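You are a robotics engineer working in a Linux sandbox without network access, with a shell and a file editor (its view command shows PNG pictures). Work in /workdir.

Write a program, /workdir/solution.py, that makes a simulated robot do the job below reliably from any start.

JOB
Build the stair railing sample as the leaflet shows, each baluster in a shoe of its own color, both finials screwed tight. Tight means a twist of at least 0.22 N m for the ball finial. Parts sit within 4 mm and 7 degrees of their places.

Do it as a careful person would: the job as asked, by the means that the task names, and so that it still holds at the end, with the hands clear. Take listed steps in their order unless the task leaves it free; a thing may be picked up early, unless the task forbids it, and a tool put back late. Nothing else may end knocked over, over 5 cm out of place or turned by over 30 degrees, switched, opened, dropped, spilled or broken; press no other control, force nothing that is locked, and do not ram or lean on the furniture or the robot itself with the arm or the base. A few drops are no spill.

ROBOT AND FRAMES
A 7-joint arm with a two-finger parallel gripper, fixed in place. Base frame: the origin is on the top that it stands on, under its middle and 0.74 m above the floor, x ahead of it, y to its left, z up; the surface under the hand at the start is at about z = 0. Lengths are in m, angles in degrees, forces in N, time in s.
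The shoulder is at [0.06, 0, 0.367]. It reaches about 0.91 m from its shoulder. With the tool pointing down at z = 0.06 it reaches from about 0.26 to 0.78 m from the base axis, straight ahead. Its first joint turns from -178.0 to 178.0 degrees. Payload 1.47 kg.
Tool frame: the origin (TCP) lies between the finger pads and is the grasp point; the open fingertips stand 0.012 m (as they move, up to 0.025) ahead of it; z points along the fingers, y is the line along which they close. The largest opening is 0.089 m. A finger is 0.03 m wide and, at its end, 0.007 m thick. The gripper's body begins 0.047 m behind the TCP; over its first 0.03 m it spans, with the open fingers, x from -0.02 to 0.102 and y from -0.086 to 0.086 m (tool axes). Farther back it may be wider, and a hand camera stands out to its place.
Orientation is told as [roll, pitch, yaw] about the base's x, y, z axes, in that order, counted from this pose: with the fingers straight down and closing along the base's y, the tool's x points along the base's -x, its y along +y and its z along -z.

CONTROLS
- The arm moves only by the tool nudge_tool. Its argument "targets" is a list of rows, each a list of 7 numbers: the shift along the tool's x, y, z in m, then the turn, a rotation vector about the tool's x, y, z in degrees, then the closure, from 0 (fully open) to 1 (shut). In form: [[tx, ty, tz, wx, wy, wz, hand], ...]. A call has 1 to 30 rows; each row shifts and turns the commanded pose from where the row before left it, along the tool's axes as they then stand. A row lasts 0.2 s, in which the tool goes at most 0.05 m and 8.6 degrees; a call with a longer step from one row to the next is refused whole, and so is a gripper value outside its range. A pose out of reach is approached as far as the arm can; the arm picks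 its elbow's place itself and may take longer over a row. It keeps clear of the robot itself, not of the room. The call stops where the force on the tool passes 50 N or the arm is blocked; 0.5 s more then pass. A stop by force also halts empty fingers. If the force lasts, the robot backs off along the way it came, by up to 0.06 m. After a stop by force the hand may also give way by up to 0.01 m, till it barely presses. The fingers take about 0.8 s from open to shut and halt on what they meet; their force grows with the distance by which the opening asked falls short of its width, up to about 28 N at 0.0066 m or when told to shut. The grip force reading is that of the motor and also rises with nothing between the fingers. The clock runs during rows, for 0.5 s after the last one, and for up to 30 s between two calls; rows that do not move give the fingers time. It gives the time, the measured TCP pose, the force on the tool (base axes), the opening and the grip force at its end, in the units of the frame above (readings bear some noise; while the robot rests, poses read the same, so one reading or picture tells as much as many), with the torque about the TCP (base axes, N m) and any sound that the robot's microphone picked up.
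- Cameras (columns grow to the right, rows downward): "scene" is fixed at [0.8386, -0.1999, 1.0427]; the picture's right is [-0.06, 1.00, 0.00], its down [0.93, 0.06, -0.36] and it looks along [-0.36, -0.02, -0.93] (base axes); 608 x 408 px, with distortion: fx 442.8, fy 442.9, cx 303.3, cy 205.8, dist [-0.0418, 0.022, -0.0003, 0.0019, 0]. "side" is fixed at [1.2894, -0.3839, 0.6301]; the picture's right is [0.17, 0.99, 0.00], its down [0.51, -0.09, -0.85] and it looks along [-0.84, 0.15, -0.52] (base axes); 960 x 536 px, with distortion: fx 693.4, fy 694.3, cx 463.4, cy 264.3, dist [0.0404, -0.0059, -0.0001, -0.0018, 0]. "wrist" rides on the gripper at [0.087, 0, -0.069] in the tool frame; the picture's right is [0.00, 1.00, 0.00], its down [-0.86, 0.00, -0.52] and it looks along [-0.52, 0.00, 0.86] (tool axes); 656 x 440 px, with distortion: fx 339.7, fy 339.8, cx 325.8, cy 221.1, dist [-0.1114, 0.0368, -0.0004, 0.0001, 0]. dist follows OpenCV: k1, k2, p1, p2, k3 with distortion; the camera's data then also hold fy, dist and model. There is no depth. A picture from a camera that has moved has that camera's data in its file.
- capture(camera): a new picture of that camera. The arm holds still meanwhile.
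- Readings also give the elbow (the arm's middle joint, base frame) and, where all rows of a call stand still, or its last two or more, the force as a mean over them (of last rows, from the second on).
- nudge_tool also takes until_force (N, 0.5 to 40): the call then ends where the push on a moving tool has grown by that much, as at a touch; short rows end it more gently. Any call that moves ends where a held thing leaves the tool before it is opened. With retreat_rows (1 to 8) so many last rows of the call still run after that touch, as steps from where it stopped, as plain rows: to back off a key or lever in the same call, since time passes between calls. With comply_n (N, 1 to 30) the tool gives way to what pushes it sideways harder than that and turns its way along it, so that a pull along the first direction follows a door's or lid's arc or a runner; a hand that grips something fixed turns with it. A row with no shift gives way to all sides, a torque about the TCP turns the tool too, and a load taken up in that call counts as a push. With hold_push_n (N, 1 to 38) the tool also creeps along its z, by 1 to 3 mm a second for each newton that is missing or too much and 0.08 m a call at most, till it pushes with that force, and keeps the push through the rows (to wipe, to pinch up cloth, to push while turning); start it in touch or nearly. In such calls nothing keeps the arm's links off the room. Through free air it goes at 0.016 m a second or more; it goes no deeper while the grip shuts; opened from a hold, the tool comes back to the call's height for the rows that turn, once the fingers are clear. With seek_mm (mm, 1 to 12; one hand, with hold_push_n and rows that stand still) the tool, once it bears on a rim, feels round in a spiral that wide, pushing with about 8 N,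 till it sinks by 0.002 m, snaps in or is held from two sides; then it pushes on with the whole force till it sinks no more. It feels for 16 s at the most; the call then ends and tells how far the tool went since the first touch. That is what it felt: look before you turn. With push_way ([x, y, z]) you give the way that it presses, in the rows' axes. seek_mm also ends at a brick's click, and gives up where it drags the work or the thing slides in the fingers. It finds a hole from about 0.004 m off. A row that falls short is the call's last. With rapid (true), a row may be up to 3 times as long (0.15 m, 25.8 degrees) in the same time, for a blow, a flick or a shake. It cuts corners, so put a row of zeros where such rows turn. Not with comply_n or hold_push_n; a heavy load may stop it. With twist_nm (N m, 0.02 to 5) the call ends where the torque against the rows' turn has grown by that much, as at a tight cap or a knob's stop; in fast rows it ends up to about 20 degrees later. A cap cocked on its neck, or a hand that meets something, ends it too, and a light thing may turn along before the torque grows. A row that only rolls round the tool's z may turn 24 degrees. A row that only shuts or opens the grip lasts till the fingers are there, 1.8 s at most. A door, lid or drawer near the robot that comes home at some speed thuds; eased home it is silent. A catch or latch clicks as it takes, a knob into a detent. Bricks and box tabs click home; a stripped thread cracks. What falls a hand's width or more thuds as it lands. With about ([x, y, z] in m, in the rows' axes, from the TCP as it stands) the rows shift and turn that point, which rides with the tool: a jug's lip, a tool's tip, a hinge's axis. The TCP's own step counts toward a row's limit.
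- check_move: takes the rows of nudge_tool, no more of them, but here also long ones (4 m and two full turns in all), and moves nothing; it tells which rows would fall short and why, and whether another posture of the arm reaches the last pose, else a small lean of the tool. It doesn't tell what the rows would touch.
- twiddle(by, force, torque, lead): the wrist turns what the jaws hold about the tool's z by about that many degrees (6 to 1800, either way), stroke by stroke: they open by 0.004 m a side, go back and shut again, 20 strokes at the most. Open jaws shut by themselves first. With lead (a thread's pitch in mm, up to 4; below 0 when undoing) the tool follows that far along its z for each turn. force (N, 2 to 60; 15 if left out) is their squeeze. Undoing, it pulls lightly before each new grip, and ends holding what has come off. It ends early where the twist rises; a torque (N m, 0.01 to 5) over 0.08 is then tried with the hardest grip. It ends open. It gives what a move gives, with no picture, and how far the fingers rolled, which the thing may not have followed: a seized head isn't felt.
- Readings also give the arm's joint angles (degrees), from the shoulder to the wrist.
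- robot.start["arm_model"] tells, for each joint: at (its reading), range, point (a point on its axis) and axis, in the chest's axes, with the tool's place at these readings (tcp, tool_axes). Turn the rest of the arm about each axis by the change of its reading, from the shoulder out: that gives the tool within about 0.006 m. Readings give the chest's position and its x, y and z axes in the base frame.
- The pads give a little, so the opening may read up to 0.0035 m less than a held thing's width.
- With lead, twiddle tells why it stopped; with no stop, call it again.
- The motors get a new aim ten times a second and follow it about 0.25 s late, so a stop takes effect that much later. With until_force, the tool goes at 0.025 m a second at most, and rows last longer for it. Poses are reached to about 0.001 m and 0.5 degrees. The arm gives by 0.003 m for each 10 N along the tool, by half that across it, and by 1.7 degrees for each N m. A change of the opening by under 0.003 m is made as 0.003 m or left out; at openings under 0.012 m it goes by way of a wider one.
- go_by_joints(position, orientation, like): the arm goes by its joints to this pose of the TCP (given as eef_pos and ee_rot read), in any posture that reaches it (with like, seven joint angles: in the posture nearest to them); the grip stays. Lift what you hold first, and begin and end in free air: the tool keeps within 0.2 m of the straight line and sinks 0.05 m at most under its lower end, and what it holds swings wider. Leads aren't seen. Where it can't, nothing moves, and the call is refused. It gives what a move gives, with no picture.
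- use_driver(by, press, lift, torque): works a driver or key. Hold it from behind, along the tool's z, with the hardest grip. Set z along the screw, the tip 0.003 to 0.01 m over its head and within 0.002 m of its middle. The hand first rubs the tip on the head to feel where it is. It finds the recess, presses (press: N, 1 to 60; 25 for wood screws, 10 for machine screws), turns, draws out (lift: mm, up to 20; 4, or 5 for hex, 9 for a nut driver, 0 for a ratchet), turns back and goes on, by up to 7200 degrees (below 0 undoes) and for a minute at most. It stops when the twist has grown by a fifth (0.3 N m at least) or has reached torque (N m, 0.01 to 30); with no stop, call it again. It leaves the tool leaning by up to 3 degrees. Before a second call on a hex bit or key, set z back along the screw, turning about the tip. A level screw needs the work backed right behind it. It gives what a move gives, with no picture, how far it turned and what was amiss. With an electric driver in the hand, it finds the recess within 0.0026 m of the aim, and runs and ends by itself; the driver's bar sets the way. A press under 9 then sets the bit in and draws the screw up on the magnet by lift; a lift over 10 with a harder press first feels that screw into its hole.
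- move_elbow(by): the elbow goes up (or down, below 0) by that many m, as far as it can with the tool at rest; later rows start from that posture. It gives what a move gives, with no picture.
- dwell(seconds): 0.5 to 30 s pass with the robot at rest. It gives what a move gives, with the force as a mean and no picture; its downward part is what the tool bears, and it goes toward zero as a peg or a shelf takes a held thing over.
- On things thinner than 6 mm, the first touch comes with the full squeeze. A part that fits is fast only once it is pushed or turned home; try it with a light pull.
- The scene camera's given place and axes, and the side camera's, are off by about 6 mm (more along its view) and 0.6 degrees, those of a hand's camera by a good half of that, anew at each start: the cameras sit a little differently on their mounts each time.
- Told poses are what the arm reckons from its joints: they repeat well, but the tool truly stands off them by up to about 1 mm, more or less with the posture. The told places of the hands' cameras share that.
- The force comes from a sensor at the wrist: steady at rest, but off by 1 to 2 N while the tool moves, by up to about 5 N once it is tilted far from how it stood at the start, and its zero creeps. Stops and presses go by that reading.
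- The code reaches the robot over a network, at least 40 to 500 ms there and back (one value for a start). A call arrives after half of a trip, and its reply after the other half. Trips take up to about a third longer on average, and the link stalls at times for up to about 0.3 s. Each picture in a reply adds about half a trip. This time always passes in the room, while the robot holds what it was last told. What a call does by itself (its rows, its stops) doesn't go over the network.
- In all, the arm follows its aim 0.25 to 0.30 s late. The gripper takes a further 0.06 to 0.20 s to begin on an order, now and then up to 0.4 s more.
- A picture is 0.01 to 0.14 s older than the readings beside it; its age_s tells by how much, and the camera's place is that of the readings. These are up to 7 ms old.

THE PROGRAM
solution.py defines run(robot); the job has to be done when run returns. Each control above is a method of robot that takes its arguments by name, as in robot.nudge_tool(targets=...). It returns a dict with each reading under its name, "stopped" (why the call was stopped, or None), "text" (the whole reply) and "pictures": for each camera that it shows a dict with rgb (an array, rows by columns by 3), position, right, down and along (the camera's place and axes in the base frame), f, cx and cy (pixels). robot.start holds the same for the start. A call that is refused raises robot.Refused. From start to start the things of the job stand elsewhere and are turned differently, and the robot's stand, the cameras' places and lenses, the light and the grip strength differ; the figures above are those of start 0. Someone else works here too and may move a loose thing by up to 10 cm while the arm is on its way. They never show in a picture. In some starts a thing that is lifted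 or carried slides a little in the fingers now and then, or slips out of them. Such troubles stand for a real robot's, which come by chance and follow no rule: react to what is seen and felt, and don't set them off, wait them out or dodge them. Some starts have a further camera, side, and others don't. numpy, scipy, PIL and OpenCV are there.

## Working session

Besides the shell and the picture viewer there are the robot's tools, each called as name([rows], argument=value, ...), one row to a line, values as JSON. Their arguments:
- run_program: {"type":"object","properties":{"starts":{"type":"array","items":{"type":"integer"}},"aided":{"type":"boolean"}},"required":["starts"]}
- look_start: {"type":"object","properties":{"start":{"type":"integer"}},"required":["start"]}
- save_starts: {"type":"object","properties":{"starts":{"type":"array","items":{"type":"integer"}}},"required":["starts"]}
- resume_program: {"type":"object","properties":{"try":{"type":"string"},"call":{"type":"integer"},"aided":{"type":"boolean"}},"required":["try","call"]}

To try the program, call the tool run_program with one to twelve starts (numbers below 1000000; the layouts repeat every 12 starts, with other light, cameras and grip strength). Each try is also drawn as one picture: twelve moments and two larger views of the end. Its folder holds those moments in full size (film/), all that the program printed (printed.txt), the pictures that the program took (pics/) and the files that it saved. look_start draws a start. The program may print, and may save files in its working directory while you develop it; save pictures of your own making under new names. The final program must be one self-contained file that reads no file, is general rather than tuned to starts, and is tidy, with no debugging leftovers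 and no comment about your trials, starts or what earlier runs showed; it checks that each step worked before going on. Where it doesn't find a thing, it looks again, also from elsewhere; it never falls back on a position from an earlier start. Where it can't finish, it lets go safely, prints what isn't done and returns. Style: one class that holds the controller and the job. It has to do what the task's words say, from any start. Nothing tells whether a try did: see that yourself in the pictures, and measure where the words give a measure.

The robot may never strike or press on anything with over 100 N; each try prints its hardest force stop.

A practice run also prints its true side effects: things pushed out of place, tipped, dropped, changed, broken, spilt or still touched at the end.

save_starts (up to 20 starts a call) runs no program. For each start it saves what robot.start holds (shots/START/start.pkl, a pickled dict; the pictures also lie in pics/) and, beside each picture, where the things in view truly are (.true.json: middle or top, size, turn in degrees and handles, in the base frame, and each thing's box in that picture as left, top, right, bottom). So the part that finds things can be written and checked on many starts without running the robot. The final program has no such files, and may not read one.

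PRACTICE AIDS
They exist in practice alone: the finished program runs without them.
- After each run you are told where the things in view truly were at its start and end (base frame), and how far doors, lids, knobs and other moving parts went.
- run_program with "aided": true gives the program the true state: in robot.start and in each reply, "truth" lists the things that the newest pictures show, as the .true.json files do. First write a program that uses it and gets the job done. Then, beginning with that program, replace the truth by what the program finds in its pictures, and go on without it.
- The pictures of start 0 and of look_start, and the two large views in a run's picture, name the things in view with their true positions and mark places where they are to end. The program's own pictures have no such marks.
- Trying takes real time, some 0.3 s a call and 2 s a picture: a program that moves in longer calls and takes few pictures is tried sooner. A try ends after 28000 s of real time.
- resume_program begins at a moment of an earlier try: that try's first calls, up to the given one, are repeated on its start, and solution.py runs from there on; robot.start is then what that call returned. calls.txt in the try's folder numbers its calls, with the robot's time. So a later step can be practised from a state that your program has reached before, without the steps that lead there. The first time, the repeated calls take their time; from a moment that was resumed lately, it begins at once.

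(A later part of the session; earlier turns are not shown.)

```bash
cd /workdir/dev && sed -n 118,135p parts/50_vision.py; for f in common.py w.py dbg.py show.py v6.py v8.py v9.py p3.py p4.py; do echo "--- $f"; cat $f; done
```

```text
    strength, hue = np.hypot(red, yellow), np.degrees(np.arctan2(yellow, red))
    vivid = ramp(strength, 0.2, 0.32)
    if color == "black":
        return ramp(light, -0.45, -0.9) * ramp(strength, 0.3, 0.2)
    if color == "silver":
        ground = cv2.morphologyEx(cv2.blur(light, (5, 5)), cv2.MORPH_OPEN, np.ones((45, 45)))
        return ramp(strength, 0.22, 0.12) * ramp(light, -0.8, -0.5) * (0.45 + 0.55 * ramp(light - ground, 0.08, 0.25))
    if color == "gold":
        return vivid * ramp(hue, 60, 68)
    if color == "copper":
        return vivid * ramp(hue, 49, 43)
    if color == "table":
        return ramp(red + yellow, 0.15, 0.07) * ramp(np.abs(light), 0.6, 0.4)
    if color == "leaflet":
        print_marks = ramp(np.abs(light - cv2.blur(light, (5, 5))), 0.025, 0.06)
        return np.maximum(ramp(cv2.blur(print_marks, (11, 11)), 0.05, 0.3) * ramp(light, -0.3, 0), ramp(light, 0.2, 0.5))
    return ramp(strength, 0.16, 0.28) * ramp(hue, 42, 47) * ramp(hue, 68, 62)

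--- common.py
import pickle, json, numpy as np, cv2
def load(s): return pickle.load(open(f'/workdir/shots/{s}/start.pkl','rb'))
def truth(s):
    T={}
    import glob
    out=[]
    for f in sorted(glob.glob(f'/workdir/shots/{s}/pics/*.true.json')):
        for t in json.load(open(f))['things']:
            if not any(o['name']==t['name'] and o['centre']==t['centre'] for o in out): out.append(t)
    return out
def save(name,rgb): cv2.imwrite('/workdir/out/'+name, cv2.cvtColor(np.ascontiguousarray(rgb),cv2.COLOR_RGB2BGR))
def proj(c,P):
    P=np.atleast_2d(P)-c['position']; R=np.array([c['right'],c['down'],c['along']]); X=P@R.T
    x=X[:,0]/X[:,2];y=X[:,1]/X[:,2];k1,k2,p1,p2,k3=c['dist'];r2=x*x+y*y;d=1+k1*r2+k2*r2*r2
    return np.c_[c['f']*(x*d+2*p1*x*y+p2*(r2+2*x*x))+c['cx'],c['fy']*(y*d+p1*(r2+2*y*y)+2*p2*x*y)+c['cy']]
def rect(c,O,ex,ey,w,h,res,grid=0):
    """image of plane O+u*ex+v*ey, u in w=(a,b), v in h=(a,b)"""
    u=np.arange(w[0],w[1],res);v=np.arange(h[0],h[1],res);U,V=np.meshgrid(u,v)
    P=np.array(O)+U.reshape(-1,1)*ex+V.reshape(-1,1)*ey
    uv=proj(c,P).reshape(len(v),len(u),2).astype(np.float32)
    im=cv2.remap(c['rgb'],uv[...,0],uv[...,1],cv2.INTER_CUBIC)
    if grid:
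        o=im.copy()
        for k in range(int(np.ceil(w[0]/grid)),int(w[1]/grid)+1):
            x=int(round((k*grid-w[0])/res));cv2.line(o,(x,0),(x,len(v)),(255,0,0) if k==0 else (0,255,255),1)
        for k in range(int(np.ceil(h[0]/grid)),int(h[1]/grid)+1):
            y=int(round((k*grid-h[0])/res));cv2.line(o,(0,y),(len(u),y),(255,0,0) if k==0 else (0,255,255),1)
        im=cv2.addWeighted(im,.7,o,.3,0)
        for k in range(int(np.ceil(w[0]/grid)),int(w[1]/grid)+1):
            if k%2==0: cv2.putText(im,'%g'%round(k*grid*1000,1),(int((k*grid-w[0])/res)-8,10),0,.35,(255,255,0),1)
        for k in range(int(np.ceil(h[0]/grid)),int(h[1]/grid)+1):
            if k%2==0: cv2.putText(im,'%g'%round(k*grid*1000,1),(0,int((k*grid-h[0])/res)+4),0,.35,(255,255,0),1)
    return im
def gam(im,g=.6): return (255*(im/255.)**g).astype(np.uint8)
def layout(s):
    out=[]
    for k in range(s%12,48,12):
        for t in truth(k):
            if not any(o['name']==t['name'] and np.linalg.norm(np.subtract(o['centre'],t['centre']))<.01 for o in out): out.append(t)
    return out
--- w.py
from common import *
from sol import *
def world_from_truth(ts, extra=None):
    W={'stand':np.eye(4)};k=0
    for t in ts:
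        n=t['name'];c=t['centre'];F=shift(c[0],c[1],0)@turn(2,t['yaw']);col=n.split()[0]
        if n=='stair tread': W['tread']=F;W['table']=F@shift(0,.07,0)
        elif 'shoe' in n: W[col+' shoe']=shift(z=c[2]-.01)@F
        elif n=='baluster rest': W['rest']=F
        elif 'baluster' in n: W[col+' bar']=shift(z=c[2])@F@turn(0,t['tilt'])
        elif 'handrail' in n: W['rail']=shift(z=c[2]-.014)@F
        elif 'finial' in n: W[('left','right')[k]+' finial']=shift(z=c[2])@F@turn(1,-t['tilt'])@shift(z=-.0235);k+=1
        elif 'leaflet' in n: W['leaflet']=F
    if extra:
        if 'rest' not in W:
            a,b=W['copper bar'][:3,3],W['silver bar'][:3,3];W['rest']=shift(*((a+b)/2)[:2])@turn(2,np.degrees(np.arctan2(*(a-b)[1::-1])))
        if 'leaflet' not in W: W['leaflet']=W['tread']@shift(-.3,.285,0)
    return W
def draw(view,name,frame,im,zoom=1,col=(0,255,0),solids=None):
    sh=SHAPES[kind_of(name)];eye=carry(inv(frame),view.camera[None,:3,3])[0]
    s=outline(sh.edges,eye)[0];P=sh.edges[s,0];P=P[~self_hidden(sh,eye,P)];P=carry(frame,P)
    if solids is not None: P=P[~hidden(view.camera[:3,3],P,solids)]
    uv=project(view,P);uv=uv[read(view.open,uv)>0]
    for p in ((uv+.5)*zoom-.5).round().astype(int): cv2.circle(im,tuple(p.tolist()),1 if zoom>2 else 0,col,-1)
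def handblock(T,op,m=.005):
    h=hand_spheres(op);return np.c_[carry(T,h[:,:3]),h[:,3]+m]
def armblock(q):
    L=forward(q)[1];return np.array([[*carry(L[int(l)],np.array([[x,y,z]]))[0],r] for l,x,y,z,r in ARM])
def zoomed(rgb,z): return cv2.resize(gam(rgb,.75),None,fx=z,fy=z,interpolation=cv2.INTER_CUBIC)
def flat_about(F,name): return pose(None,carry(F,SOLIDS[kind_of(name)][:1,:3])[0])
FLAT=np.array([.004,.004,0,0,0,.05])
def tool_of(r): return pose(Rotation.from_euler('xyz',r['ee_rot'],degrees=True).as_matrix()@DOWN[:3,:3],r['eef_pos'])
def start_view(d,cam):
    b=handblock(tool_of(d),.0887)
    if cam!='wrist': b=np.vstack([b,armblock(np.radians(d['joint angles'])),thing_spheres('stand',np.eye(4))])
    return make_view(d['pictures'][cam],b)
def err(n,F,G):
    k=kind_of(n);S=SYMMETRIES.get(k,turn(2,[0,180]) if k!='leaflet' else turn(2,[0]))
    return norm((middle_of(n,F)-middle_of(n,G))[:2,3])*1000,min(gap(F@s,G)[1] for s in S)
--- dbg.py
import sys,time,pickle
sys.path.insert(0,'/workdir/dev')
from w import *
import sol
np.set_printoptions(precision=4,suppress=True,linewidth=200)
LOG=open('log.txt','w')
def say(*a):
    print(*[('%.2f'%x if isinstance(x,float) else (x*1000).round(1) if isinstance(x,np.ndarray) else x) for x in a],file=LOG,flush=True)
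class Spy:
    """logs every call"""
    def __init__(s,r): s.r=r;s.start=r.start;s.Refused=r.Refused;s.n=0;s.truth=None;s.last=r.start
    def __getattr__(s,k):
        def f(**a):
            s.n+=1
            try: r=getattr(s.r,k)(**a)
            except Exception as e: say('  #%d %s REFUSED %s'%(s.n,k,e),{x:np.round(y,3).tolist() for x,y in a.items() if x!='targets'},'from',s.last['joint angles']);raise
            if r.get('truth'): s.truth=r['truth']
            o={x:y for x,y in a.items() if x not in('targets','position','orientation','like','camera')}
            if k!='capture' and k!='check_move':
                s.last=r
                say('  #%d %s t%.0f p%s r%s F%s M%s op%.4f %s %s'%(s.n,k[:3],r['time_s'],r['eef_pos'],r['ee_rot'],r['contact_force'],r['moment'],r['opening'],o or '',r.get('stopped') or ''))
                extra=[l for l in r['text'].split('\n') if not l.split(':')[0] in('time_s','eef_pos','ee_rot','contact_force','moment','opening','finger_force','joint angles','elbow','chest position','chest axes','mean force',"joints allow a turn about the tool's z of")]
                if k=='go_by_joints' and np.abs(np.subtract(a['like'],r['joint angles'])).max()>3: extra.append('POSTURE OFF %s'%np.subtract(r['joint angles'],a['like']).round(0))
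                if extra: say('     TEXT',' | '.join(extra)[:500])
            return r
        return f
class Dev(RailingBuilder):
    def __init__(s,robot):
        if 'wrist' not in robot.start.get('pictures',{}): robot.start['pictures']=robot.capture(camera='wrist')['pictures']
        s.log=[];super().__init__(Spy(robot))
    def wrist_view(s,p):
        s.log.append(dict(p=p,tool=s.tool,opening=s.opening,things=dict(s.things),held=s.held,hold=s.hold,mount=s.mount,cast=s.cast,n=s.robot.n,joints=s.joints,truth=s.robot.truth))
        say('  pic',len(s.log)-1)
        return super().wrist_view(p)
    def trace(s,*a): say('*',*a)
    def dump(s): pickle.dump(s.log,open('log.pkl','wb'))
    def cheat(s,lay):
        W=world_from_truth(layout(lay),1);W['first finial'],W['second finial']=W.pop('left finial'),W.pop('right finial');s.things=W
        T=W['tread'];V=[];pts=carry(T,grid(np.linspace(-.17,.17,12),[-.05,0,.05],[.031]))
        for k in range(4): V.append(s.look(pts,np.ones(len(pts)),.24,['tread'],V))
        T,M=fit(V,'tread',T,T,ON_TOP,s.screens('tread'),[.004]*3+[.008]*3,(10,7,5,3,2,1.5,1.5));s.things['tread']=T
        s.mount,s.mount_doubt,s.cast=M,.002,np.median([v.cast for v in V],0);s.eye=s.eye@M
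    def save_state(s,name): pickle.dump({k:getattr(s,k) for k in('things','placed','held','hold','closure','mount','mount_doubt','cast','eye')},open(f'/workdir/dev/state_{name}.pkl','wb'));say('STATE',name,'at call',s.robot.n)
    def load_state(s,name):
        for k,v in pickle.load(open(f'/workdir/dev/state_{name}.pkl','rb')).items(): setattr(s,k,v)
    def tr(b,key): return [(t['centre'],t['yaw'],t.get('tilt')) for t in b.robot.truth or [] if all(k in t['name'] for k in key.split())]
--- show.py
from w import *
import sys
# show.py run idx[:crop] ...
run=sys.argv[1];L=pickle.load(open(f'../runs/{run}/log.pkl','rb'));ims=[]
for a in sys.argv[2:]:
    k,*c=a.split(':');l=L[int(k)];v=make_view(l['p'],handblock(l['tool'],l['opening'],.002),l['mount'],l['cast'])
    x,y,w=map(int,c[0].split(',')) if c else (0,0,656);z=720/w;im=zoomed(l['p']['rgb'],z)
    th=dict(l['things'])
    if l['held']: th[l['held']]=l['tool']@l['hold']
    if len(c)<2:
        for n,F in th.items():
            if kind_of(n) in SHAPES and n not in('table','leaflet'): draw(v,n,F,im,z,(255,0,255) if n==l['held'] else (0,255,0),solids_of({m:G for m,G in th.items() if m not in(n,'table')}))
    im=im[int(y*z):,int(x*z):][:482,:720];ims.append(np.pad(im,((0,482-im.shape[0]),(0,720-im.shape[1]),(0,0))))
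if len(ims)%2 and len(ims)>1: ims.append(ims[0]*0)
save('a.png',np.vstack([np.hstack(ims[i:i+2]) for i in range(0,len(ims),2)]))
--- v6.py
from w import *
import time,sys,types
from multiprocessing import Pool
def builder(s,run='009'):
    L=pickle.load(open(f'../runs/{run}_start{s}/log.pkl','rb'));b=RailingBuilder(types.SimpleNamespace(start=load(s)))
    b.things={k:v for k,v in L[1]['things'].items()};return b,L
def views_of(b,L):
    out=[]
    for l in L: b.tool,b.opening=l['tool'],l['opening'];out.append(b.wrist_view(l['p']))
    return out
def one(s):
    b,L=builder(s);W=world_from_truth(layout(s),1);o=[]
    V=views_of(b,L[1:]);b.recognize('tread',V[:3]);T=b.things['tread']
    T,M=fit(V,'tread',T,T,ON_TOP,b.screens('tread'),[.004]*3+[.008]*3,(10,7,5,3,2,1.5,1.5));b.things['tread']=T
    T2,M2=fit(V[5:],'tread',T,T,ON_TOP,b.screens('tread'),[.004]*3+[.008]*3,(10,7,5,3,2,1.5,1.5))
    b.mount,b.mount_doubt,b.cast=M,.002,np.median([v.cast for v in V],0);casts=np.std([v.cast for v in V],0);V=views_of(b,L[1:])
    tb=find_table(V[:5]+[start_view(load(s),'scene')]);b.things['table']=tb;e=inv(W['table'])@tb
    o.append('%d tread %s M %s dM %s tab %d,%d,%.1f cast sd %s'%(s,np.round(err('tread',T,W['tread']),1),(untwist(M)*1000).round(1),(untwist(inv(M)@M2)*1000).round(1),*e[:2,3]*1000,heading(e),casts.round(3)))
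    t=time.time();r=''
    for n in ['rail','gold bar','copper bar','black bar','silver bar','rest']+SHOES+['left finial','right finial']:
        sp=b.spots(SEARCH[kind_of(n)][0],.03,n);res=[detect(v,n,sp,b.screens(n),tb) for v in V[:5]]
        res=[x for x in res if x[1] is not None]
        if n=='left finial':
            F=max(res,key=lambda x:x[0])[1]
            if err(n,F,W['right finial'])[0]<err(n,F,W[n])[0]: W[n],W['right finial']=W['right finial'],W[n]
        ok=lambda F,m=n:(e:=err(m,F,W[m]))[0]<8 and e[1]<15
        tp=[x for x in res if ok(x[1])];fp=[x for x in res if not ok(x[1]) and not (n=='left finial' and ok(x[1],'right finial'))]
        a=max([x[0] for x in tp],default=0);c=max(fp,key=lambda x:x[0],default=(0,None))
        r+=' %s %.2f/%.2f%s'%(''.join(w[:2] for w in n.split()),a,c[0],'(%d,%d)'%err(n,c[1],W[n]) if c[0]>min(a,1) else '');b.things[n]=W[n]
    o.append('  '+r+' t%.0f'%(time.time()-t));return '\n'.join(o)
if __name__=='__main__':
    cv2.setNumThreads(1)
    for r in Pool(2).imap(one,[0,1,2,3,4,5,6,8,9,10,11]): print(r,flush=True)
--- v8.py
from v6 import *
names=sys.argv[1].split(',')
def one(s):
    b,L=builder(s);W=world_from_truth(layout(s),1);b.mount,b.cast=pickle.load(open(f'/tmp/cal{s}.pkl','rb'));b.mount_doubt=.002
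    V=views_of(b,L[1:10]);tb=b.things['table'];b.things['tread']=W['tread']
    t=time.time();r=''
    for n in ['rail','rest','gold bar','copper bar','black bar','silver bar']+SHOES+['left finial','right finial']:
        if any(k in n for k in names):
            sp=b.spots(SEARCH[kind_of(n)][0],.03,n)
            if 'bar' in n: sp=sp[norm(sp-W['rest'][:3,3],axis=1)<.12]
            sc,F=detect(V,n,sp,b.screens(n),tb,RESTING[kind_of(n)][:1])
            if n=='left finial' and err(n,F,W['right finial'])[0]<err(n,F,W[n])[0]: W[n],W['right finial']=W['right finial'],W[n]
            e=err(n,F,W[n]);ok=e[0]<8 and e[1]<15
            far=sp[norm(sp-W[n][:3,3],axis=1)>(.2 if n in('rail','rest') else .04)];c=detect(V,n,far,b.screens(n),tb,RESTING[kind_of(n)][:1])[0] if 'finial' not in n and 'bar' not in n else 0
            r+=' %s %.2f/%.2f'%(''.join(w[:2] for w in n.split()),sc,c)+('' if ok else '(%d,%d true %.2f)'%(*e,match(V,n,W[n],b.screens(n))))
        b.things[n]=W[n]
    return '%2d'%s+r+' t%.0f'%(time.time()-t)
if __name__=='__main__':
    cv2.setNumThreads(1)
    for r in Pool(2).imap(one,[0,1,2,3,4,5,6,8,9,10,11]): print(r,flush=True)
--- v9.py
from v6 import *
def one(s):
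    b,L=builder(s);W=world_from_truth(layout(s),1);b.mount,b.cast=pickle.load(open(f'/tmp/cal{s}.pkl','rb'));b.mount_doubt=.002
    V=views_of(b,L[1:10]);tb=b.things['table'];b.things['tread']=W['tread'];b.things['leaflet']=W['leaflet']
    f=lambda F:'%d,%d,%.1f'%(*(inv(W['table'])@F)[:2,3]*1000,heading(inv(W['table'])@F))
    t1=find_table(V+[start_view(load(s),'scene')]);t2=fit(V,'table',t1,t1,[.02,.02,0,0,0,.03],b.screens(),reaches=(20,12,7,4,2,2))[0]
    o='%2d table %s | %s | %s'%(s,f(tb),f(t1),f(t2))
    lf=L[1]['things']['leaflet'];l2=fit(V,'leaflet',lf,lf,[.02,.02,0,0,0,.05],b.screens('leaflet'),reaches=(20,12,7,4,2,2))[0]
    o+=' leaflet %d,%d -> %d,%d'%(*err('leaflet',lf,W['leaflet']),*err('leaflet',l2,W['leaflet']))
    del b.things['tread']
    for k in (0,12,24,36):
        v=start_view(load(s+k),'scene');sc,F=detect([v],'tread',b.spots(.012,.05),b.screens(),[(turn(2,heading(tb)),180,0)]);o+=' | %.2f %d,%d'%(sc,*err('tread',F,W['tread']))
    return o
if __name__=='__main__':
    cv2.setNumThreads(1)
    for r in Pool(2).imap(one,[0,1,2,3,4,5,6,8,9,10,11]): print(r,flush=True)
--- p3.py
from w import *
import types,time,sys
from multiprocessing import Pool
def one(s):
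    b=RailingBuilder(types.SimpleNamespace(start=load(s)));W=world_from_truth(layout(s),1);W['first finial'],W['second finial']=W.pop('left finial'),W.pop('right finial');b.things=W
    o=[];T=W['tread'];t=time.time();tr=[]
    b.trace=lambda *a:tr.append(a)
    for c in COLORS: W[c+' shoe']=T@shift(POCKETS[c],0,POCKET_FLOOR)
    left=list(BARS)
    for c in COLORS:
        P=T@shift(POCKETS[c],0,HOLE_FLOOR+BAR_HALF);r=b.choose_grip(c+' bar',bar_grips(),P@QUARTERS)
        if r[0]>14:
            tr.clear()
            try: path,g,q=b.plan_rest(left)
            except RuntimeError as e: o.append(str(e)+str(len(tr)));break
            o.append('[%.1f slide#%d %s reach %.2f cost %.1f g %s]'%(r[0],len(tr),(tr[-1][1][[0,1,5]]*[1e3,1e3,57.3]).round(),*tr[-1][2:],(g[:2,3]*1e3).round()))
            M=path[-1]@inv(path[0])
            for n in left+['rest']: W[n]=M@W[n]
            r=b.choose_grip(c+' bar',bar_grips(),P@QUARTERS)
        o.append('%s %.1f'%(c,r[0]));W[c+' bar']=P;left.pop(0)
    return '%d (%.0fs) '%(s,time.time()-t)+' | '.join(o)
for r in Pool(2).imap(one,range(12)): print(r,flush=True)
--- p4.py
from w import *
import types,time,sys
from multiprocessing import Pool
def one(s):
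    b=RailingBuilder(types.SimpleNamespace(start=load(s)));W=world_from_truth(layout(s),1);W['first finial'],W['second finial']=W.pop('left finial'),W.pop('right finial');b.things=W
    o=[];T=W['tread']
    for c in COLORS: W[c+' shoe']=T@shift(POCKETS[c],0,POCKET_FLOOR)
    G,C,F=bar_grips();k=np.argsort(C);G,C,F=G[k],C[k],F[k]
    for c in COLORS:
        P=T@shift(POCKETS[c],0,HOLE_FLOOR+BAR_HALF);r=b.rate(c+' bar',P@QUARTERS,G,F,.05,False)[0]
        o.append(c[:2]+' '+' '.join('q%d:'%q+','.join('%d'%min(r[q,F==p].min(),99) if np.isfinite(r[q,F==p].min()) else '-' for p in (0,10,20,30,40)) for q in range(4) if np.isfinite(r[q]).any()));W[c+' bar']=P
    return '%d '%s+' | '.join(o)
for r in Pool(2).imap(one,range(12)): print(r,flush=True)
```

```bash
cd /workdir && ls runs; ls runs/009*; cat solution.py | head -80; cat dev/v5.py
```

```text
002_start0
003_start10
004_start2
005_start10
006_start10
009_start0
009_start1
009_start10
009_start11
009_start2
009_start3
009_start4
009_start5
009_start6
009_start7
009_start8
009_start9
010_start7
011_start2
012_start2
013_start2
014_start2
015_start2
016_start2
017_start2
018_start2
019_start2
runs/009_start0:
calls.txt
film
film.png
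log.pkl
pics
printed.txt
solution.py

runs/009_start1:
calls.txt
film
film.png
log.pkl
pics
printed.txt
solution.py

runs/009_start10:
calls.txt
film
film.png
log.pkl
pics
printed.txt
solution.py

runs/009_start11:
calls.txt
film
film.png
log.pkl
pics
printed.txt
solution.py

runs/009_start2:
calls.txt
film
film.png
log.pkl
pics
printed.txt
solution.py

runs/009_start3:
calls.txt
film
film.png
log.pkl
pics
printed.txt
solution.py

runs/009_start4:
calls.txt
film
film.png
log.pkl
pics
printed.txt
solution.py

runs/009_start5:
calls.txt
film
film.png
log.pkl
pics
printed.txt
solution.py

runs/009_start6:
calls.txt
film
film.png
log.pkl
pics
printed.txt
solution.py

runs/009_start7:
calls.txt
film
film.png
log.pkl
pics
printed.txt
solution.py

runs/009_start8:
calls.txt
film
film.png
log.pkl
pics
printed.txt
solution.py

runs/009_start9:
calls.txt
film
film.png
log.pkl
pics
printed.txt
solution.py
import sys;sys.path.insert(0,'/workdir/dev')
from dbg import *
import traceback
def run(robot):
    b=Dev(robot);b.load_state('g');Z=[np.zeros(6)]
    try:
        for k in range(8):
            r=b.robot.twiddle(by=360,force=15,torque=.33,lead=1.25);b.note(r);b.closure=1-b.opening/FULL_OPENING;b.capture();say('truth',b.tr('finial'))
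            if k==0: print(r['text'])
            if 'twist' in r['text'].split('stopped')[-1] and r['stopped']: break
    except Exception as e: print(traceback.format_exc()[-500:])
    finally: b.dump()
from w import *
import time,sys
from multiprocessing import Pool
def spots_for(name,W,known):
    step=SEARCH[kind_of(name)][0]
    sp=carry(W['table'],np.c_[(g:=grid(np.arange(-.6,.6,step),np.arange(-.35,.35,step))),np.zeros(len(g))])
    free=np.ones(len(sp),bool)
    for box in zip(*solids_of(known)): free&=box_distance(sp+[0,0,.012],*box)>.006
    return sp[free]
def one(s,show=False):
    d=load(s);W=world_from_truth(layout(s),1);v=start_view(d,'wrist');R=[]
    if show: show[0]=zoomed(d['pictures']['wrist']['rgb'],2)
    sc=start_view(d,'scene');T=find_table([sc]);W['leaflet']=detect(sc,'leaflet',carry(T,np.c_[grid(np.arange(-.5,.51,.02),np.arange(-.3,.31,.02)),np.zeros(51*31)]),solids_of({'stand':np.eye(4)}),T)[1]
    known={k:W[k] for k in('stand','leaflet')}
    for n in ['tread','rail']+[c+' bar' for c in COLORS]+['rest']+[c+' shoe' for c in COLORS]+['left finial','right finial']:
        so=solids_of(known);t=time.time()
        sc_,F=detect(v,n,spots_for(n,W,known),so,W['table']);t=time.time()-t
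        if n=='left finial' and F is not None and err(n,F,W['right finial'])[0]<err(n,F,W[n])[0]: W[n],W['right finial']=W['right finial'],W[n]
        share=evidence(v,n,W[n][None],SHAPES[kind_of(n)],so)[3][0];dist=norm(W[n][:3,3]-v.camera[:3,3])
        e=err(n,F,W[n]) if F is not None else (999,999)
        ev=np.round(evidence(v,n,F[None],SHAPES[kind_of(n)],so),2).ravel() if F is not None else None
        if show and F is not None: draw(v,n,F,show[0],2,(0,255,0) if e[0]<15 else (255,0,0));cv2.putText(show[0],n+' %.2f'%sc_,tuple((project(v,F[:3,3])*2).astype(int).tolist()),0,.5,(0,0,255),1)
        R.append((s,n,share,dist,sc_,e,t,ev));known[n]=W[n]
    return R
if __name__=='__main__':
    cv2.setNumThreads(1)
    R=sum(Pool(2).map(one,range(48)),[]);pickle.dump(R,open('/tmp/R.pkl','wb'))
    for n in dict.fromkeys(r[1] for r in R):
        r=[x for x in R if x[1]==n];good=lambda x:x[5][0]<15 and x[5][1]<20
        tp=[x[4] for x in r if good(x) and x[2]>.7];fp=sorted([(round(float(x[4]),2),x[0]) for x in r if not good(x)])[::-1][:5]
        miss=[(x[0],round(float(x[3]),2),int(x[5][0]),int(x[5][1])) for x in r if x[2]>.7 and not good(x)]
        print(n,len(tp),np.round(np.percentile(tp,[0,10,50]),2) if tp else '','FP',fp,'miss',miss,'t %.1f'%max(x[6] for x in r))
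```

View /workdir/start0/pics/000_side.png

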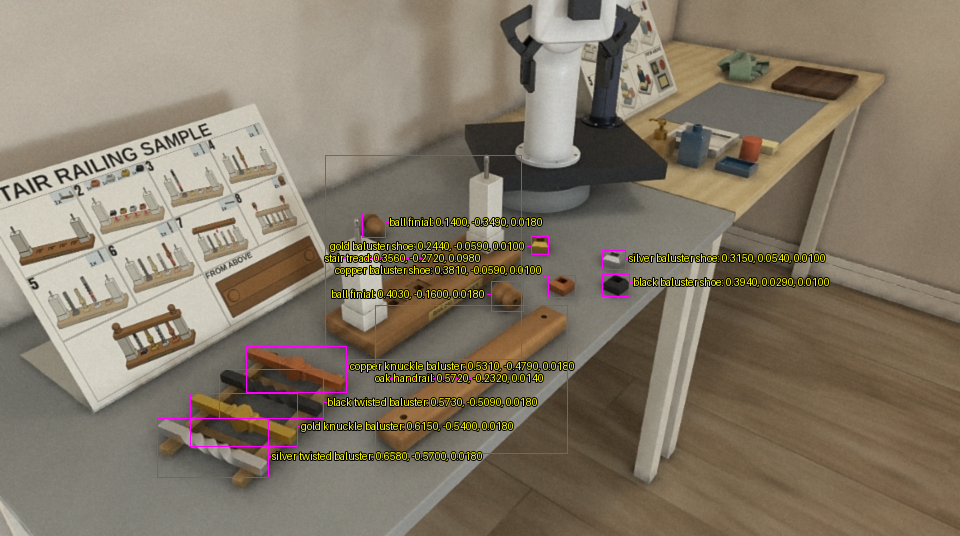

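View /workdir/start0/pics/000_scene.png

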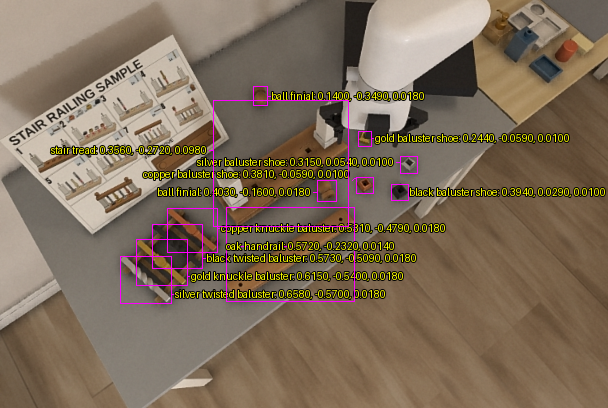

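```bash
cd /workdir && cat runs/009_start0/solution.py; cat runs/009_start0/printed.txt | tail -20; cat dev/lay.py; sed -n 136,156p dev/parts/50_vision.py; ls out
```

```text
import sys;sys.path.insert(0,'/workdir/dev')
from dbg import *
def run(robot):
    b=Dev(robot);b.robot.verbose=False
    try:
        v=b.room_view(robot.start['pictures']['scene'])
        b.things['table']=find_table([v]);print('leaflet',b.recognize('leaflet',[v]))
        cells=b.spots(.03,.03)+[0,0,.015];w=np.ones(len(cells));w[norm(cells-SHOULDER*[1,1,0],axis=1)>.92]=0
        views=[]
        for k in range(5):
            t=time.process_time();views.append(b.look(cells,w+1e-9,.38))
            w[b.in_sight(views[-1].camera[None],cells,b.screens())[0]]*=.03
            print('view',k,'t',b.reply['time_s'],'cpu %.1f'%(time.process_time()-t),'unseen',(w==1).sum(),len(w))
            if k==2 or k>2 and 'tread' not in b.things: print('tread',b.recognize('tread',views))
        P=carry(b.things['tread'],grid(list(POCKETS.values()),[-.015,.015],[.032]));close=[]
        for k in range(4): close.append(b.look(P,np.ones(8),.24,unlike=close));print('close',b.reply['time_s'])
    finally: b.dump()
leaflet True
view 0 t 4.0 cpu 0.2 unseen 369 692
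view 1 t 7.8 cpu 0.2 unseen 256 692
view 2 t 14.6 cpu 0.1 unseen 136 692
tread True
view 3 t 22.3 cpu 0.2 unseen 67 692
view 4 t 25.5 cpu 0.2 unseen 48 692
close 30.3
close 34.9
close 40.7
close 51.3
from common import *
from sol import *
ims=[]
for s in range(12):
    im=np.full((520,520,3),255,np.uint8)
    ts=layout(s);print(s,len(ts));tr=[t for t in ts if 'tread' in t['name']][0]
    F=shift(*tr['centre'][:2])@turn(2,tr['yaw']);Fi=inv(F)
    def px(P): P=carry(Fi,np.c_[P,np.zeros(len(P))]);return np.c_[260+P[:,0]*420,300-P[:,1]*420].astype(np.int32)
    def box(c,yaw,h,col,th=-1):
        P=carry(shift(*c[:2])@turn(2,yaw),np.array([[-h[0],-h[1],0],[h[0],-h[1],0],[h[0],h[1],0],[-h[0],h[1],0]]))[:,:2]
        cv2.fillPoly(im,[px(P)],col) if th<0 else cv2.polylines(im,[px(P)],True,col,th)
    box(carry(F,np.array([[0,.07,0]]))[0],tr['yaw'],(.6,.35),(200,200,200),1)
    for t in ts:
        n=t['name'];col=(0,0,0) if 'black' in n else (220,180,0) if 'gold' in n else (150,150,170) if 'silver' in n else (220,90,30) if 'copper' in n else (170,130,90)
        box(t['centre'],t['yaw'],np.array(t['size'][:2])/2,col,1 if 'rest' in n or 'leaf' in n else -1)
    for x in(-.142,.142): box(carry(F,np.array([[x,0,0]]))[0],tr['yaw'],(.02,.02),(255,255,255))
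    box([0,.04],0,(.14,.18),(0,0,255),2)
    c=px(np.array([[.06,0]]))[0];cv2.circle(im,tuple(c.tolist()),int(.063*420),(0,0,255),1);cv2.circle(im,tuple(c.tolist()),int(.72*420),(0,200,255),1)
    cv2.putText(im,str(s),(5,25),0,.8,(255,0,0),2)
    ims.append(im[100:450])
    if s in (0,10): print([(t['name'],t['centre'],t['size'],t['yaw']) for t in ts])
save('a.png',np.vstack([np.hstack(ims[i:i+3]) for i in (0,3,6,9)]))

def make_view(picture, blockers, mount=np.eye(4), cast=None):
    """A picture with its camera, its edge maps, and a mask without the robot (spheres in the base frame)."""
    rgb = cv2.GaussianBlur(picture["rgb"].astype(np.float32), (0, 0), 0.6)
    dx, dy = (cv2.Sobel(rgb, cv2.CV_32F, *order, scale=1 / 8) for order in ((1, 0), (0, 1)))
    xx, xy, yy = (dx * dx).mean(2), (dx * dy).mean(2), (dy * dy).mean(2)
    view = SimpleNamespace(
        rgb=rgb, grain=cv2.GaussianBlur(np.dstack([xx - yy, 2 * xy]) / (xx + yy + 12)[..., None], (0, 0), 0.8),
        camera=pose(np.array([picture[axis] for axis in ("right", "down", "along")]).T, picture["position"]) @ mount,
        focal=np.array([picture["f"], picture.get("fy", picture["f"])]), colors={},
        centre=np.array([picture["cx"], picture["cy"]]), dist=picture.get("dist", [0] * 5),
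        open=np.pad(np.ones(np.subtract(rgb.shape[:2], 2), np.uint8), 1))
    view.tint, view.cast = tints(picture["rgb"], cast)
    for *middle, radius in blockers:
        depth = (middle - view.camera[:3, 3]) @ view.camera[:3, 2]
        if depth > radius + 0.01:
            ball = project(view, middle + radius * unit(grid(*[[-1, -0.4, 0.4, 1]] * 3)))
            cv2.fillConvexPoly(view.open, cv2.convexHull(np.int32(ball)), 0)
    view.open = cv2.erode(view.open, np.ones((7, 7), np.uint8))
    return view

a.png
b.png
leaf0.png
leafs.png
scene.png
scenes0.png
scenes1.png
side.png
sides0.png
sides1.png
sides2.png
wrists.png
```

```bash
cd /workdir && for r in 012 014 016 017 018; do echo "=== $r"; cat runs/${r}_start2/solution.py; done
```

```text
=== 012
import sys;sys.path.insert(0,'/workdir/dev')
from dbg import *
def run(robot):
    b=Dev(robot);b.load_state('a')
    try:
        n='black shoe';loc=shift(POCKETS['black'],0,POCKET_FLOOR)@QUARTERS
        _,g,q=b.choose_grip(n,shoe_grips(),b.things['tread']@loc);b.set_opening(.046);b.go(q)
        Z=np.zeros(6)
        for k in range(2): b.nudge([Z])
        T0=b.tool;A=T0
        def rep(A): print(b.reply['time_s'],(untwist(inv(A)@b.tool)*[1e3,1e3,1e3,57.3,57.3,57.3]).round(1),b.reply['joint angles'])
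        for row,n in (([0,0,.0125,0,0,0],2),([0,0,.005,0,0,0],4),([.001,0,0,0,0,0],1),([0,.0005,0,0,0,0],1),([0,0,0,0,0,.3],1),([0,0,-.015,0,0,0],4),([0,0,.002,0,0,0],10)):
            b.nudge([row]*n);print('move',row,n)
            for k in range(n): A=A@twist(np.multiply(row,[1,1,1,*[np.pi/180]*3]))
            rep(A)
            for k in range(2): b.nudge([Z]);rep(A)
        b.take('black shoe',g,q)
        b.bring(b.things['tread']@loc)
    except Exception as e: print(e)
    finally: b.dump()
=== 014
import sys;sys.path.insert(0,'/workdir/dev')
from dbg import *
def run(robot):
    b=Dev(robot)
    q0=b.joints.copy();q1=np.radians([-31.438, 23.968, 39.914, 138.465, 100.468, -4.522, -60.025])
    print(np.degrees(q0),forward(np.linspace(q0,q1,5))[0][:,:3,3])
    def go(q,like=True):
        tool=forward(q)[0];ang=Rotation.from_matrix(tool[:3,:3]@DOWN[:3,:3].T).as_euler('xyz',degrees=True)
        try: b.note(robot.go_by_joints(position=tool[:3,3].tolist(),orientation=ang.tolist(),**({'like':np.degrees(q).tolist()} if like else {})));print('ok',np.degrees(q).round(),np.degrees(b.joints).round());return True
        except robot.Refused as e: print('refused',np.degrees(q).round(),e)
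    print(robot.check_move(targets=[[*map(float,untwist(inv(b.tool)@forward(q1)[0])*[1,1,1,57.3,57.3,57.3]),1.]])['text'][:400])
    for f in (1,.9,.75,.5,.25,.1):
        if go(q0+f*(q1-q0)): break
    for f in (1.3,1.15,1.05,1): go(q0+f*(q1-q0))
    go(q1,False)
=== 016
import sys;sys.path.insert(0,'/workdir/dev')
from dbg import *
import traceback
def run(robot):
    b=Dev(robot);b.load_state('b');Z=[np.zeros(6)]
    try:
        left=list(BARS)
        for c,off in zip(COLORS,((0,0),(.002,0),(0,.004),(0,0))):
            n=c+' bar';T0=b.things['tread'];P=T0@shift(POCKETS[c],0,HOLE_FLOOR+BAR_HALF)
            cost,g,q=b.choose_grip(n,bar_grips(),P)
            if cost>14:
                b.slide('rest',left,*b.plan_rest(left))
                cost,g,q=b.choose_grip(n,bar_grips(),P)
            b.take(n,g,q);left.pop(0)
            loc=inv(T0)@b.bring(P);b.check_hold()
            sc,T=b.refit('tread',T0,[.003,.003,.001,.003,.003,.02]);say('tread',sc,untwist(inv(T0)@T))
            goal=T@shift(*off)@loc@inv(b.hold)
            b.settle(shift(z=.041)@goal);b.glide(shift(z=-.003)@goal,pace=.003,until_force=6)
            e=lambda:untwist(inv(T)@b.tool@b.hold@inv(loc))
            say('short',e())
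            if (b.tool[2,3]-goal[2,3])>.003:
                b.nudge([np.zeros(6)]*2,hold_push_n=8,seek_mm=5,push_way=(-b.tool[2,:3]).tolist());say('short',e())
            b.let_go();b.capture();say('after',b.tr(c+' baluster'))
            b.things[n]=T0@loc
        b.save_state('c')
        n='rail';P=T0@shift(z=POST_TOP);cost,g,q=b.choose_grip(n,rail_grips(),P);b.take(n,g,q)
        loc=inv(T0)@b.bring(P);b.check_hold()
        sc,T=b.refit('tread',T0,[.003,.003,.001,.003,.003,.02]);say('tread',sc,untwist(inv(T0)@T))
        for cam in('side','scene'):
            try: save(cam+'.png',robot.capture(camera=cam)['pictures'][cam]['rgb'])
            except Exception as e: print(e)
        b.save_state('d')
        goal=T0@loc@inv(b.hold)
        b.settle(shift(z=.043)@goal);b.glide(shift(z=-.003)@goal,pace=.003,until_force=6)
        say('short',untwist(inv(T0)@b.tool@b.hold@inv(loc)))
    except Exception as e: print(traceback.format_exc()[-500:])
    finally: b.dump()
=== 017
import sys;sys.path.insert(0,'/workdir/dev')
from dbg import *
import traceback
def run(robot):
    b=Dev(robot);b.load_state('b');Z=[np.zeros(6)]
    try:
        left=list(BARS)
        for c,off in zip(COLORS,((0,0),(.002,0),(0,.004),(0,0))):
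            n=c+' bar';T0=b.things['tread'];P=T0@shift(POCKETS[c],0,HOLE_FLOOR+BAR_HALF)
            cost,g,q=b.choose_grip(n,bar_grips(),P)
            if cost>14:
                b.slide('rest',left,*b.plan_rest(left))
                cost,g,q=b.choose_grip(n,bar_grips(),P)
            b.take(n,g,q);left.pop(0)
            loc=inv(T0)@b.bring(P);b.check_hold()
            sc,T=b.refit('tread',T0,[.003,.003,.001,.003,.003,.02]);say('tread',sc,untwist(inv(T0)@T))
            goal=T@shift(*off)@loc@inv(b.hold)
            b.settle(shift(z=.041)@goal);b.glide(shift(z=-.003)@goal,pace=.003,until_force=6)
            e=lambda:untwist(inv(T)@b.tool@b.hold@inv(loc))
            say('short',e())
            if (b.tool[2,3]-goal[2,3])>.003:
                b.nudge([np.zeros(6)]*2,hold_push_n=8,seek_mm=5,push_way=(-b.tool[2,:3]).tolist());say('short',e())
            b.let_go();b.capture();say('after',b.tr(c+' baluster'))
            b.things[n]=T0@loc
        b.save_state('c')
        n='rail';P=T0@shift(z=POST_TOP);cost,g,q=b.choose_grip(n,rail_grips(),P);b.take(n,g,q)
        loc=inv(T0)@b.bring(P);b.check_hold()
        sc,T=b.refit('tread',T0,[.003,.003,.001,.003,.003,.02]);say('tread',sc,untwist(inv(T0)@T))
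        for cam in('side','scene'):
            try: save(cam+'.png',robot.capture(camera=cam)['pictures'][cam]['rgb'])
            except Exception as e: print(e)
        b.save_state('d')
        goal=T0@loc@inv(b.hold)
        b.settle(shift(z=.043)@goal);b.glide(shift(z=-.003)@goal,pace=.003,until_force=6)
        say('short',untwist(inv(T0)@b.tool@b.hold@inv(loc)))
    except Exception as e: print(traceback.format_exc()[-500:])
    finally: b.dump()
=== 018
import sys;sys.path.insert(0,'/workdir/dev')
from dbg import *
import traceback
def run(robot):
    b=Dev(robot);b.load_state('d');Z=[np.zeros(6)]
    try:
        T=b.things['tread'];P=T@shift(z=POST_TOP)
        e=lambda:untwist(inv(P)@b.tool@b.hold)[:3]
        b.nudge(Z*10,hold_push_n=10,comply_n=2);say('short',e())
        b.nudge(Z*10,hold_push_n=10,comply_n=2);say('short',e())
        if e()[2]>.002: b.nudge(Z*2,hold_push_n=10,seek_mm=3);say('short',e())
        b.let_go();b.things['rail']=P;b.capture();say(b.tr('handrail'))
        b.save_state('e')
        n='first finial';spot=b.things[n][:3,3]*[1,1,0]
        n='second finial';spot=b.things[n][:3,3]*[1,1,0]
        cost,g,q=b.choose_grip(n,finial_grips(np.arange(-120,121,5)),pose(None,spot));b.take(n,g,q)
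        G=b.bring(pose(None,spot));b.check_hold();goal=G@inv(b.hold)
        b.glide(shift(z=-.003)@goal,pace=.003,until_force=3);say('short',untwist(inv(G)@b.tool@b.hold));b.let_go();b.capture();say(b.tr('finial'))
        b.things[n]=G;b.save_state('f')
        P=T@shift(POST_X,0,POST_TOP+RAIL_HEIGHT)
        cost,g,q=b.choose_grip(n,finial_grips([0]),P);b.take(n,g,q)
        G=b.bring(P);b.check_hold();goal=G@inv(b.hold)
        b.glide(shift(z=-.003)@goal,pace=.002,until_force=3);say('short',untwist(inv(G)@b.tool@b.hold));b.capture()
        b.save_state('g')
    except Exception as e: print(traceback.format_exc()[-500:])
    finally: b.dump()
```

```bash
cd /workdir/dev && OMP_NUM_THREADS=1 timeout 100 python3 lay.py | head -3 | cut -c1-1800; cat ../runs/019_start2/printed.txt | head -40;  cat ../runs/019_start2/log.txt 2>/dev/null | cut -c1-330 | head -40; ls ../runs/019_start2
```

```text
0 12
[('black baluster shoe', [0.394, 0.029, 0.01], [0.03, 0.03, 0.02], -143.0), ('black twisted baluster', [0.573, -0.509, 0.018], [0.017, 0.017, 0.156], 144.0), ('gold baluster shoe', [0.244, -0.059, 0.01], [0.03, 0.03, 0.02], 163.0), ('gold knuckle baluster', [0.615, -0.54, 0.018], [0.023, 0.023, 0.156], 144.0), ('silver baluster shoe', [0.315, 0.054, 0.01], [0.03, 0.03, 0.02], -40.0), ('silver twisted baluster', [0.658, -0.57, 0.018], [0.017, 0.017, 0.156], 144.0), ('copper baluster shoe', [0.381, -0.059, 0.01], [0.03, 0.03, 0.02], -144.0), ('copper knuckle baluster', [0.531, -0.479, 0.018], [0.023, 0.023, 0.156], 144.0), ('oak handrail', [0.572, -0.232, 0.014], [0.34, 0.048, 0.028], -52.0), ('ball finial', [0.403, -0.16, 0.018], [0.036, 0.036, 0.047], 27.0), ('ball finial', [0.14, -0.349, 0.018], [0.036, 0.036, 0.047], -165.0), ('stair tread', [0.356, -0.272, 0.098], [0.35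, 0.11, 0.195], 131.0)]
1 13
time_s: 602.2
eef_pos: [0.3526, -0.0777, 0.2213]
ee_rot: [-0.5, -0.2, 137.0]
contact_force: [0.0, 0.0, 0.2]
mean force: [-0.24, -0.05, 0.07]
moment: [0.01, -0.01, 0.0]
opening: 0.0509
finger_force: 0.0
joint angles: [52.8, 67.8, -102.2, 138.1, -113.5, -81.8, 137.0]
elbow: [0.262, 0.1821, 0.4882]
chest position: [0.0, -0.0, 0.367]
chest axes: [[1.0, 0.0, 0.0], [0.0, 1.0, 0.0], [0.0, 0.0, 1.0]]
fingers rolled: 360.0
strokes: 3
  pic 0
  #1 twi t602 p[0.3526, -0.0777, 0.2213] r[-0.5, -0.2, 137.0] F[0.0, 0.0, 0.2] M[0.01, -0.01, 0.0] op0.0509 {'by': 360, 'force': 15, 'torque': 0.33, 'lead': 1.25} 
     TEXT fingers rolled: 360.0 | strokes: 3
  pic 1
truth [([0.198, 0.203, 0.018], 89.0, 88), ([0.353, -0.078, 0.214], 152.0, 0)]
  #3 twi t631 p[0.3529, -0.0779, 0.2194] r[-0.8, -0.2, 136.8] F[-0.2, 0.2, 0.0] M[-0.01, -0.03, -0.01] op0.0509 {'by': 360, 'force': 15, 'torque': 0.33, 'lead': 1.25} 
     TEXT fingers rolled: 360.0 | strokes: 3
  pic 2
truth [([0.198, 0.203, 0.018], 89.0, 88), ([0.353, -0.078, 0.213], 152.0, 0)]
  #5 twi t661 p[0.3528, -0.0777, 0.2187] r[-0.4, -0.1, 136.8] F[-0.1, -0.1, 0.1] M[0.04, -0.03, 0.0] op0.0509 {'by': 360, 'force': 15, 'torque': 0.33, 'lead': 1.25} 
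     TEXT fingers rolled: 360.0 | strokes: 3
  pic 3
truth [([0.198, 0.203, 0.018], 89.0, 88), ([0.353, -0.078, 0.211], 152.0, 0)]
  #7 twi t690 p[0.3528, -0.0779, 0.2177] r[-0.2, 0.1, 136.5] F[-0.6, 0.0, 0.1] M[0.01, -0.1, -0.01] op0.0509 {'by': 360, 'force': 15, 'torque': 0.33, 'lead': 1.25} 
     TEXT fingers rolled: 360.0 | strokes: 3
  pic 4
truth [([0.198, 0.203, 0.018], 89.0, 88), ([0.353, -0.078, 0.21], 152.0, 0)]
  #9 twi t720 p[0.3525, -0.0777, 0.2163] r[0.0, 0.3, 136.6] F[-0.4, -0.2, 0.1] M[0.04, -0.07, -0.01] op0.0509 {'by': 360, 'force': 15, 'torque': 0.33, 'lead': 1.25} 
     TEXT fingers rolled: 360.0 | strokes: 3
  pic 5
truth [([0.198, 0.203, 0.018], 89.0, 88), ([0.353, -0.078, 0.209], 152.0, 0)]
  #11 twi t749 p[0.353, -0.0779, 0.2155] r[0.2, 0.6, 136.3] F[-0.3, 0.0, 0.1] M[0.01, -0.07, 0.0] op0.0509 {'by': 360, 'force': 15, 'torque': 0.33, 'lead': 1.25} 
     TEXT fingers rolled: 360.0 | strokes: 3
  pic 6
truth [([0.198, 0.203, 0.018], 89.0, 88), ([0.353, -0.078, 0.208], 152.0, 0)]
  #13 twi t770 p[0.3531, -0.0781, 0.2153] r[-0.1, -0.4, -51.4] F[-0.2, -0.1, 0.1] M[0.03, -0.05, 0.0] op0.0509 {'by': 360, 'force': 15, 'torque': 0.33, 'lead': 1.25} the twist at the wrist rose to the torque asked for
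     TEXT fingers rolled: 1.0 | strokes: 2 | stopped: the twist at the wrist rose to the torque asked for
  pic 7
truth [([0.198, 0.203, 0.018], 89.0, 88), ([0.353, -0.078, 0.208], 144.0, 0)]
calls.txt
film
film.png
log.pkl
log.txt
pics
printed.txt
solution.py
```

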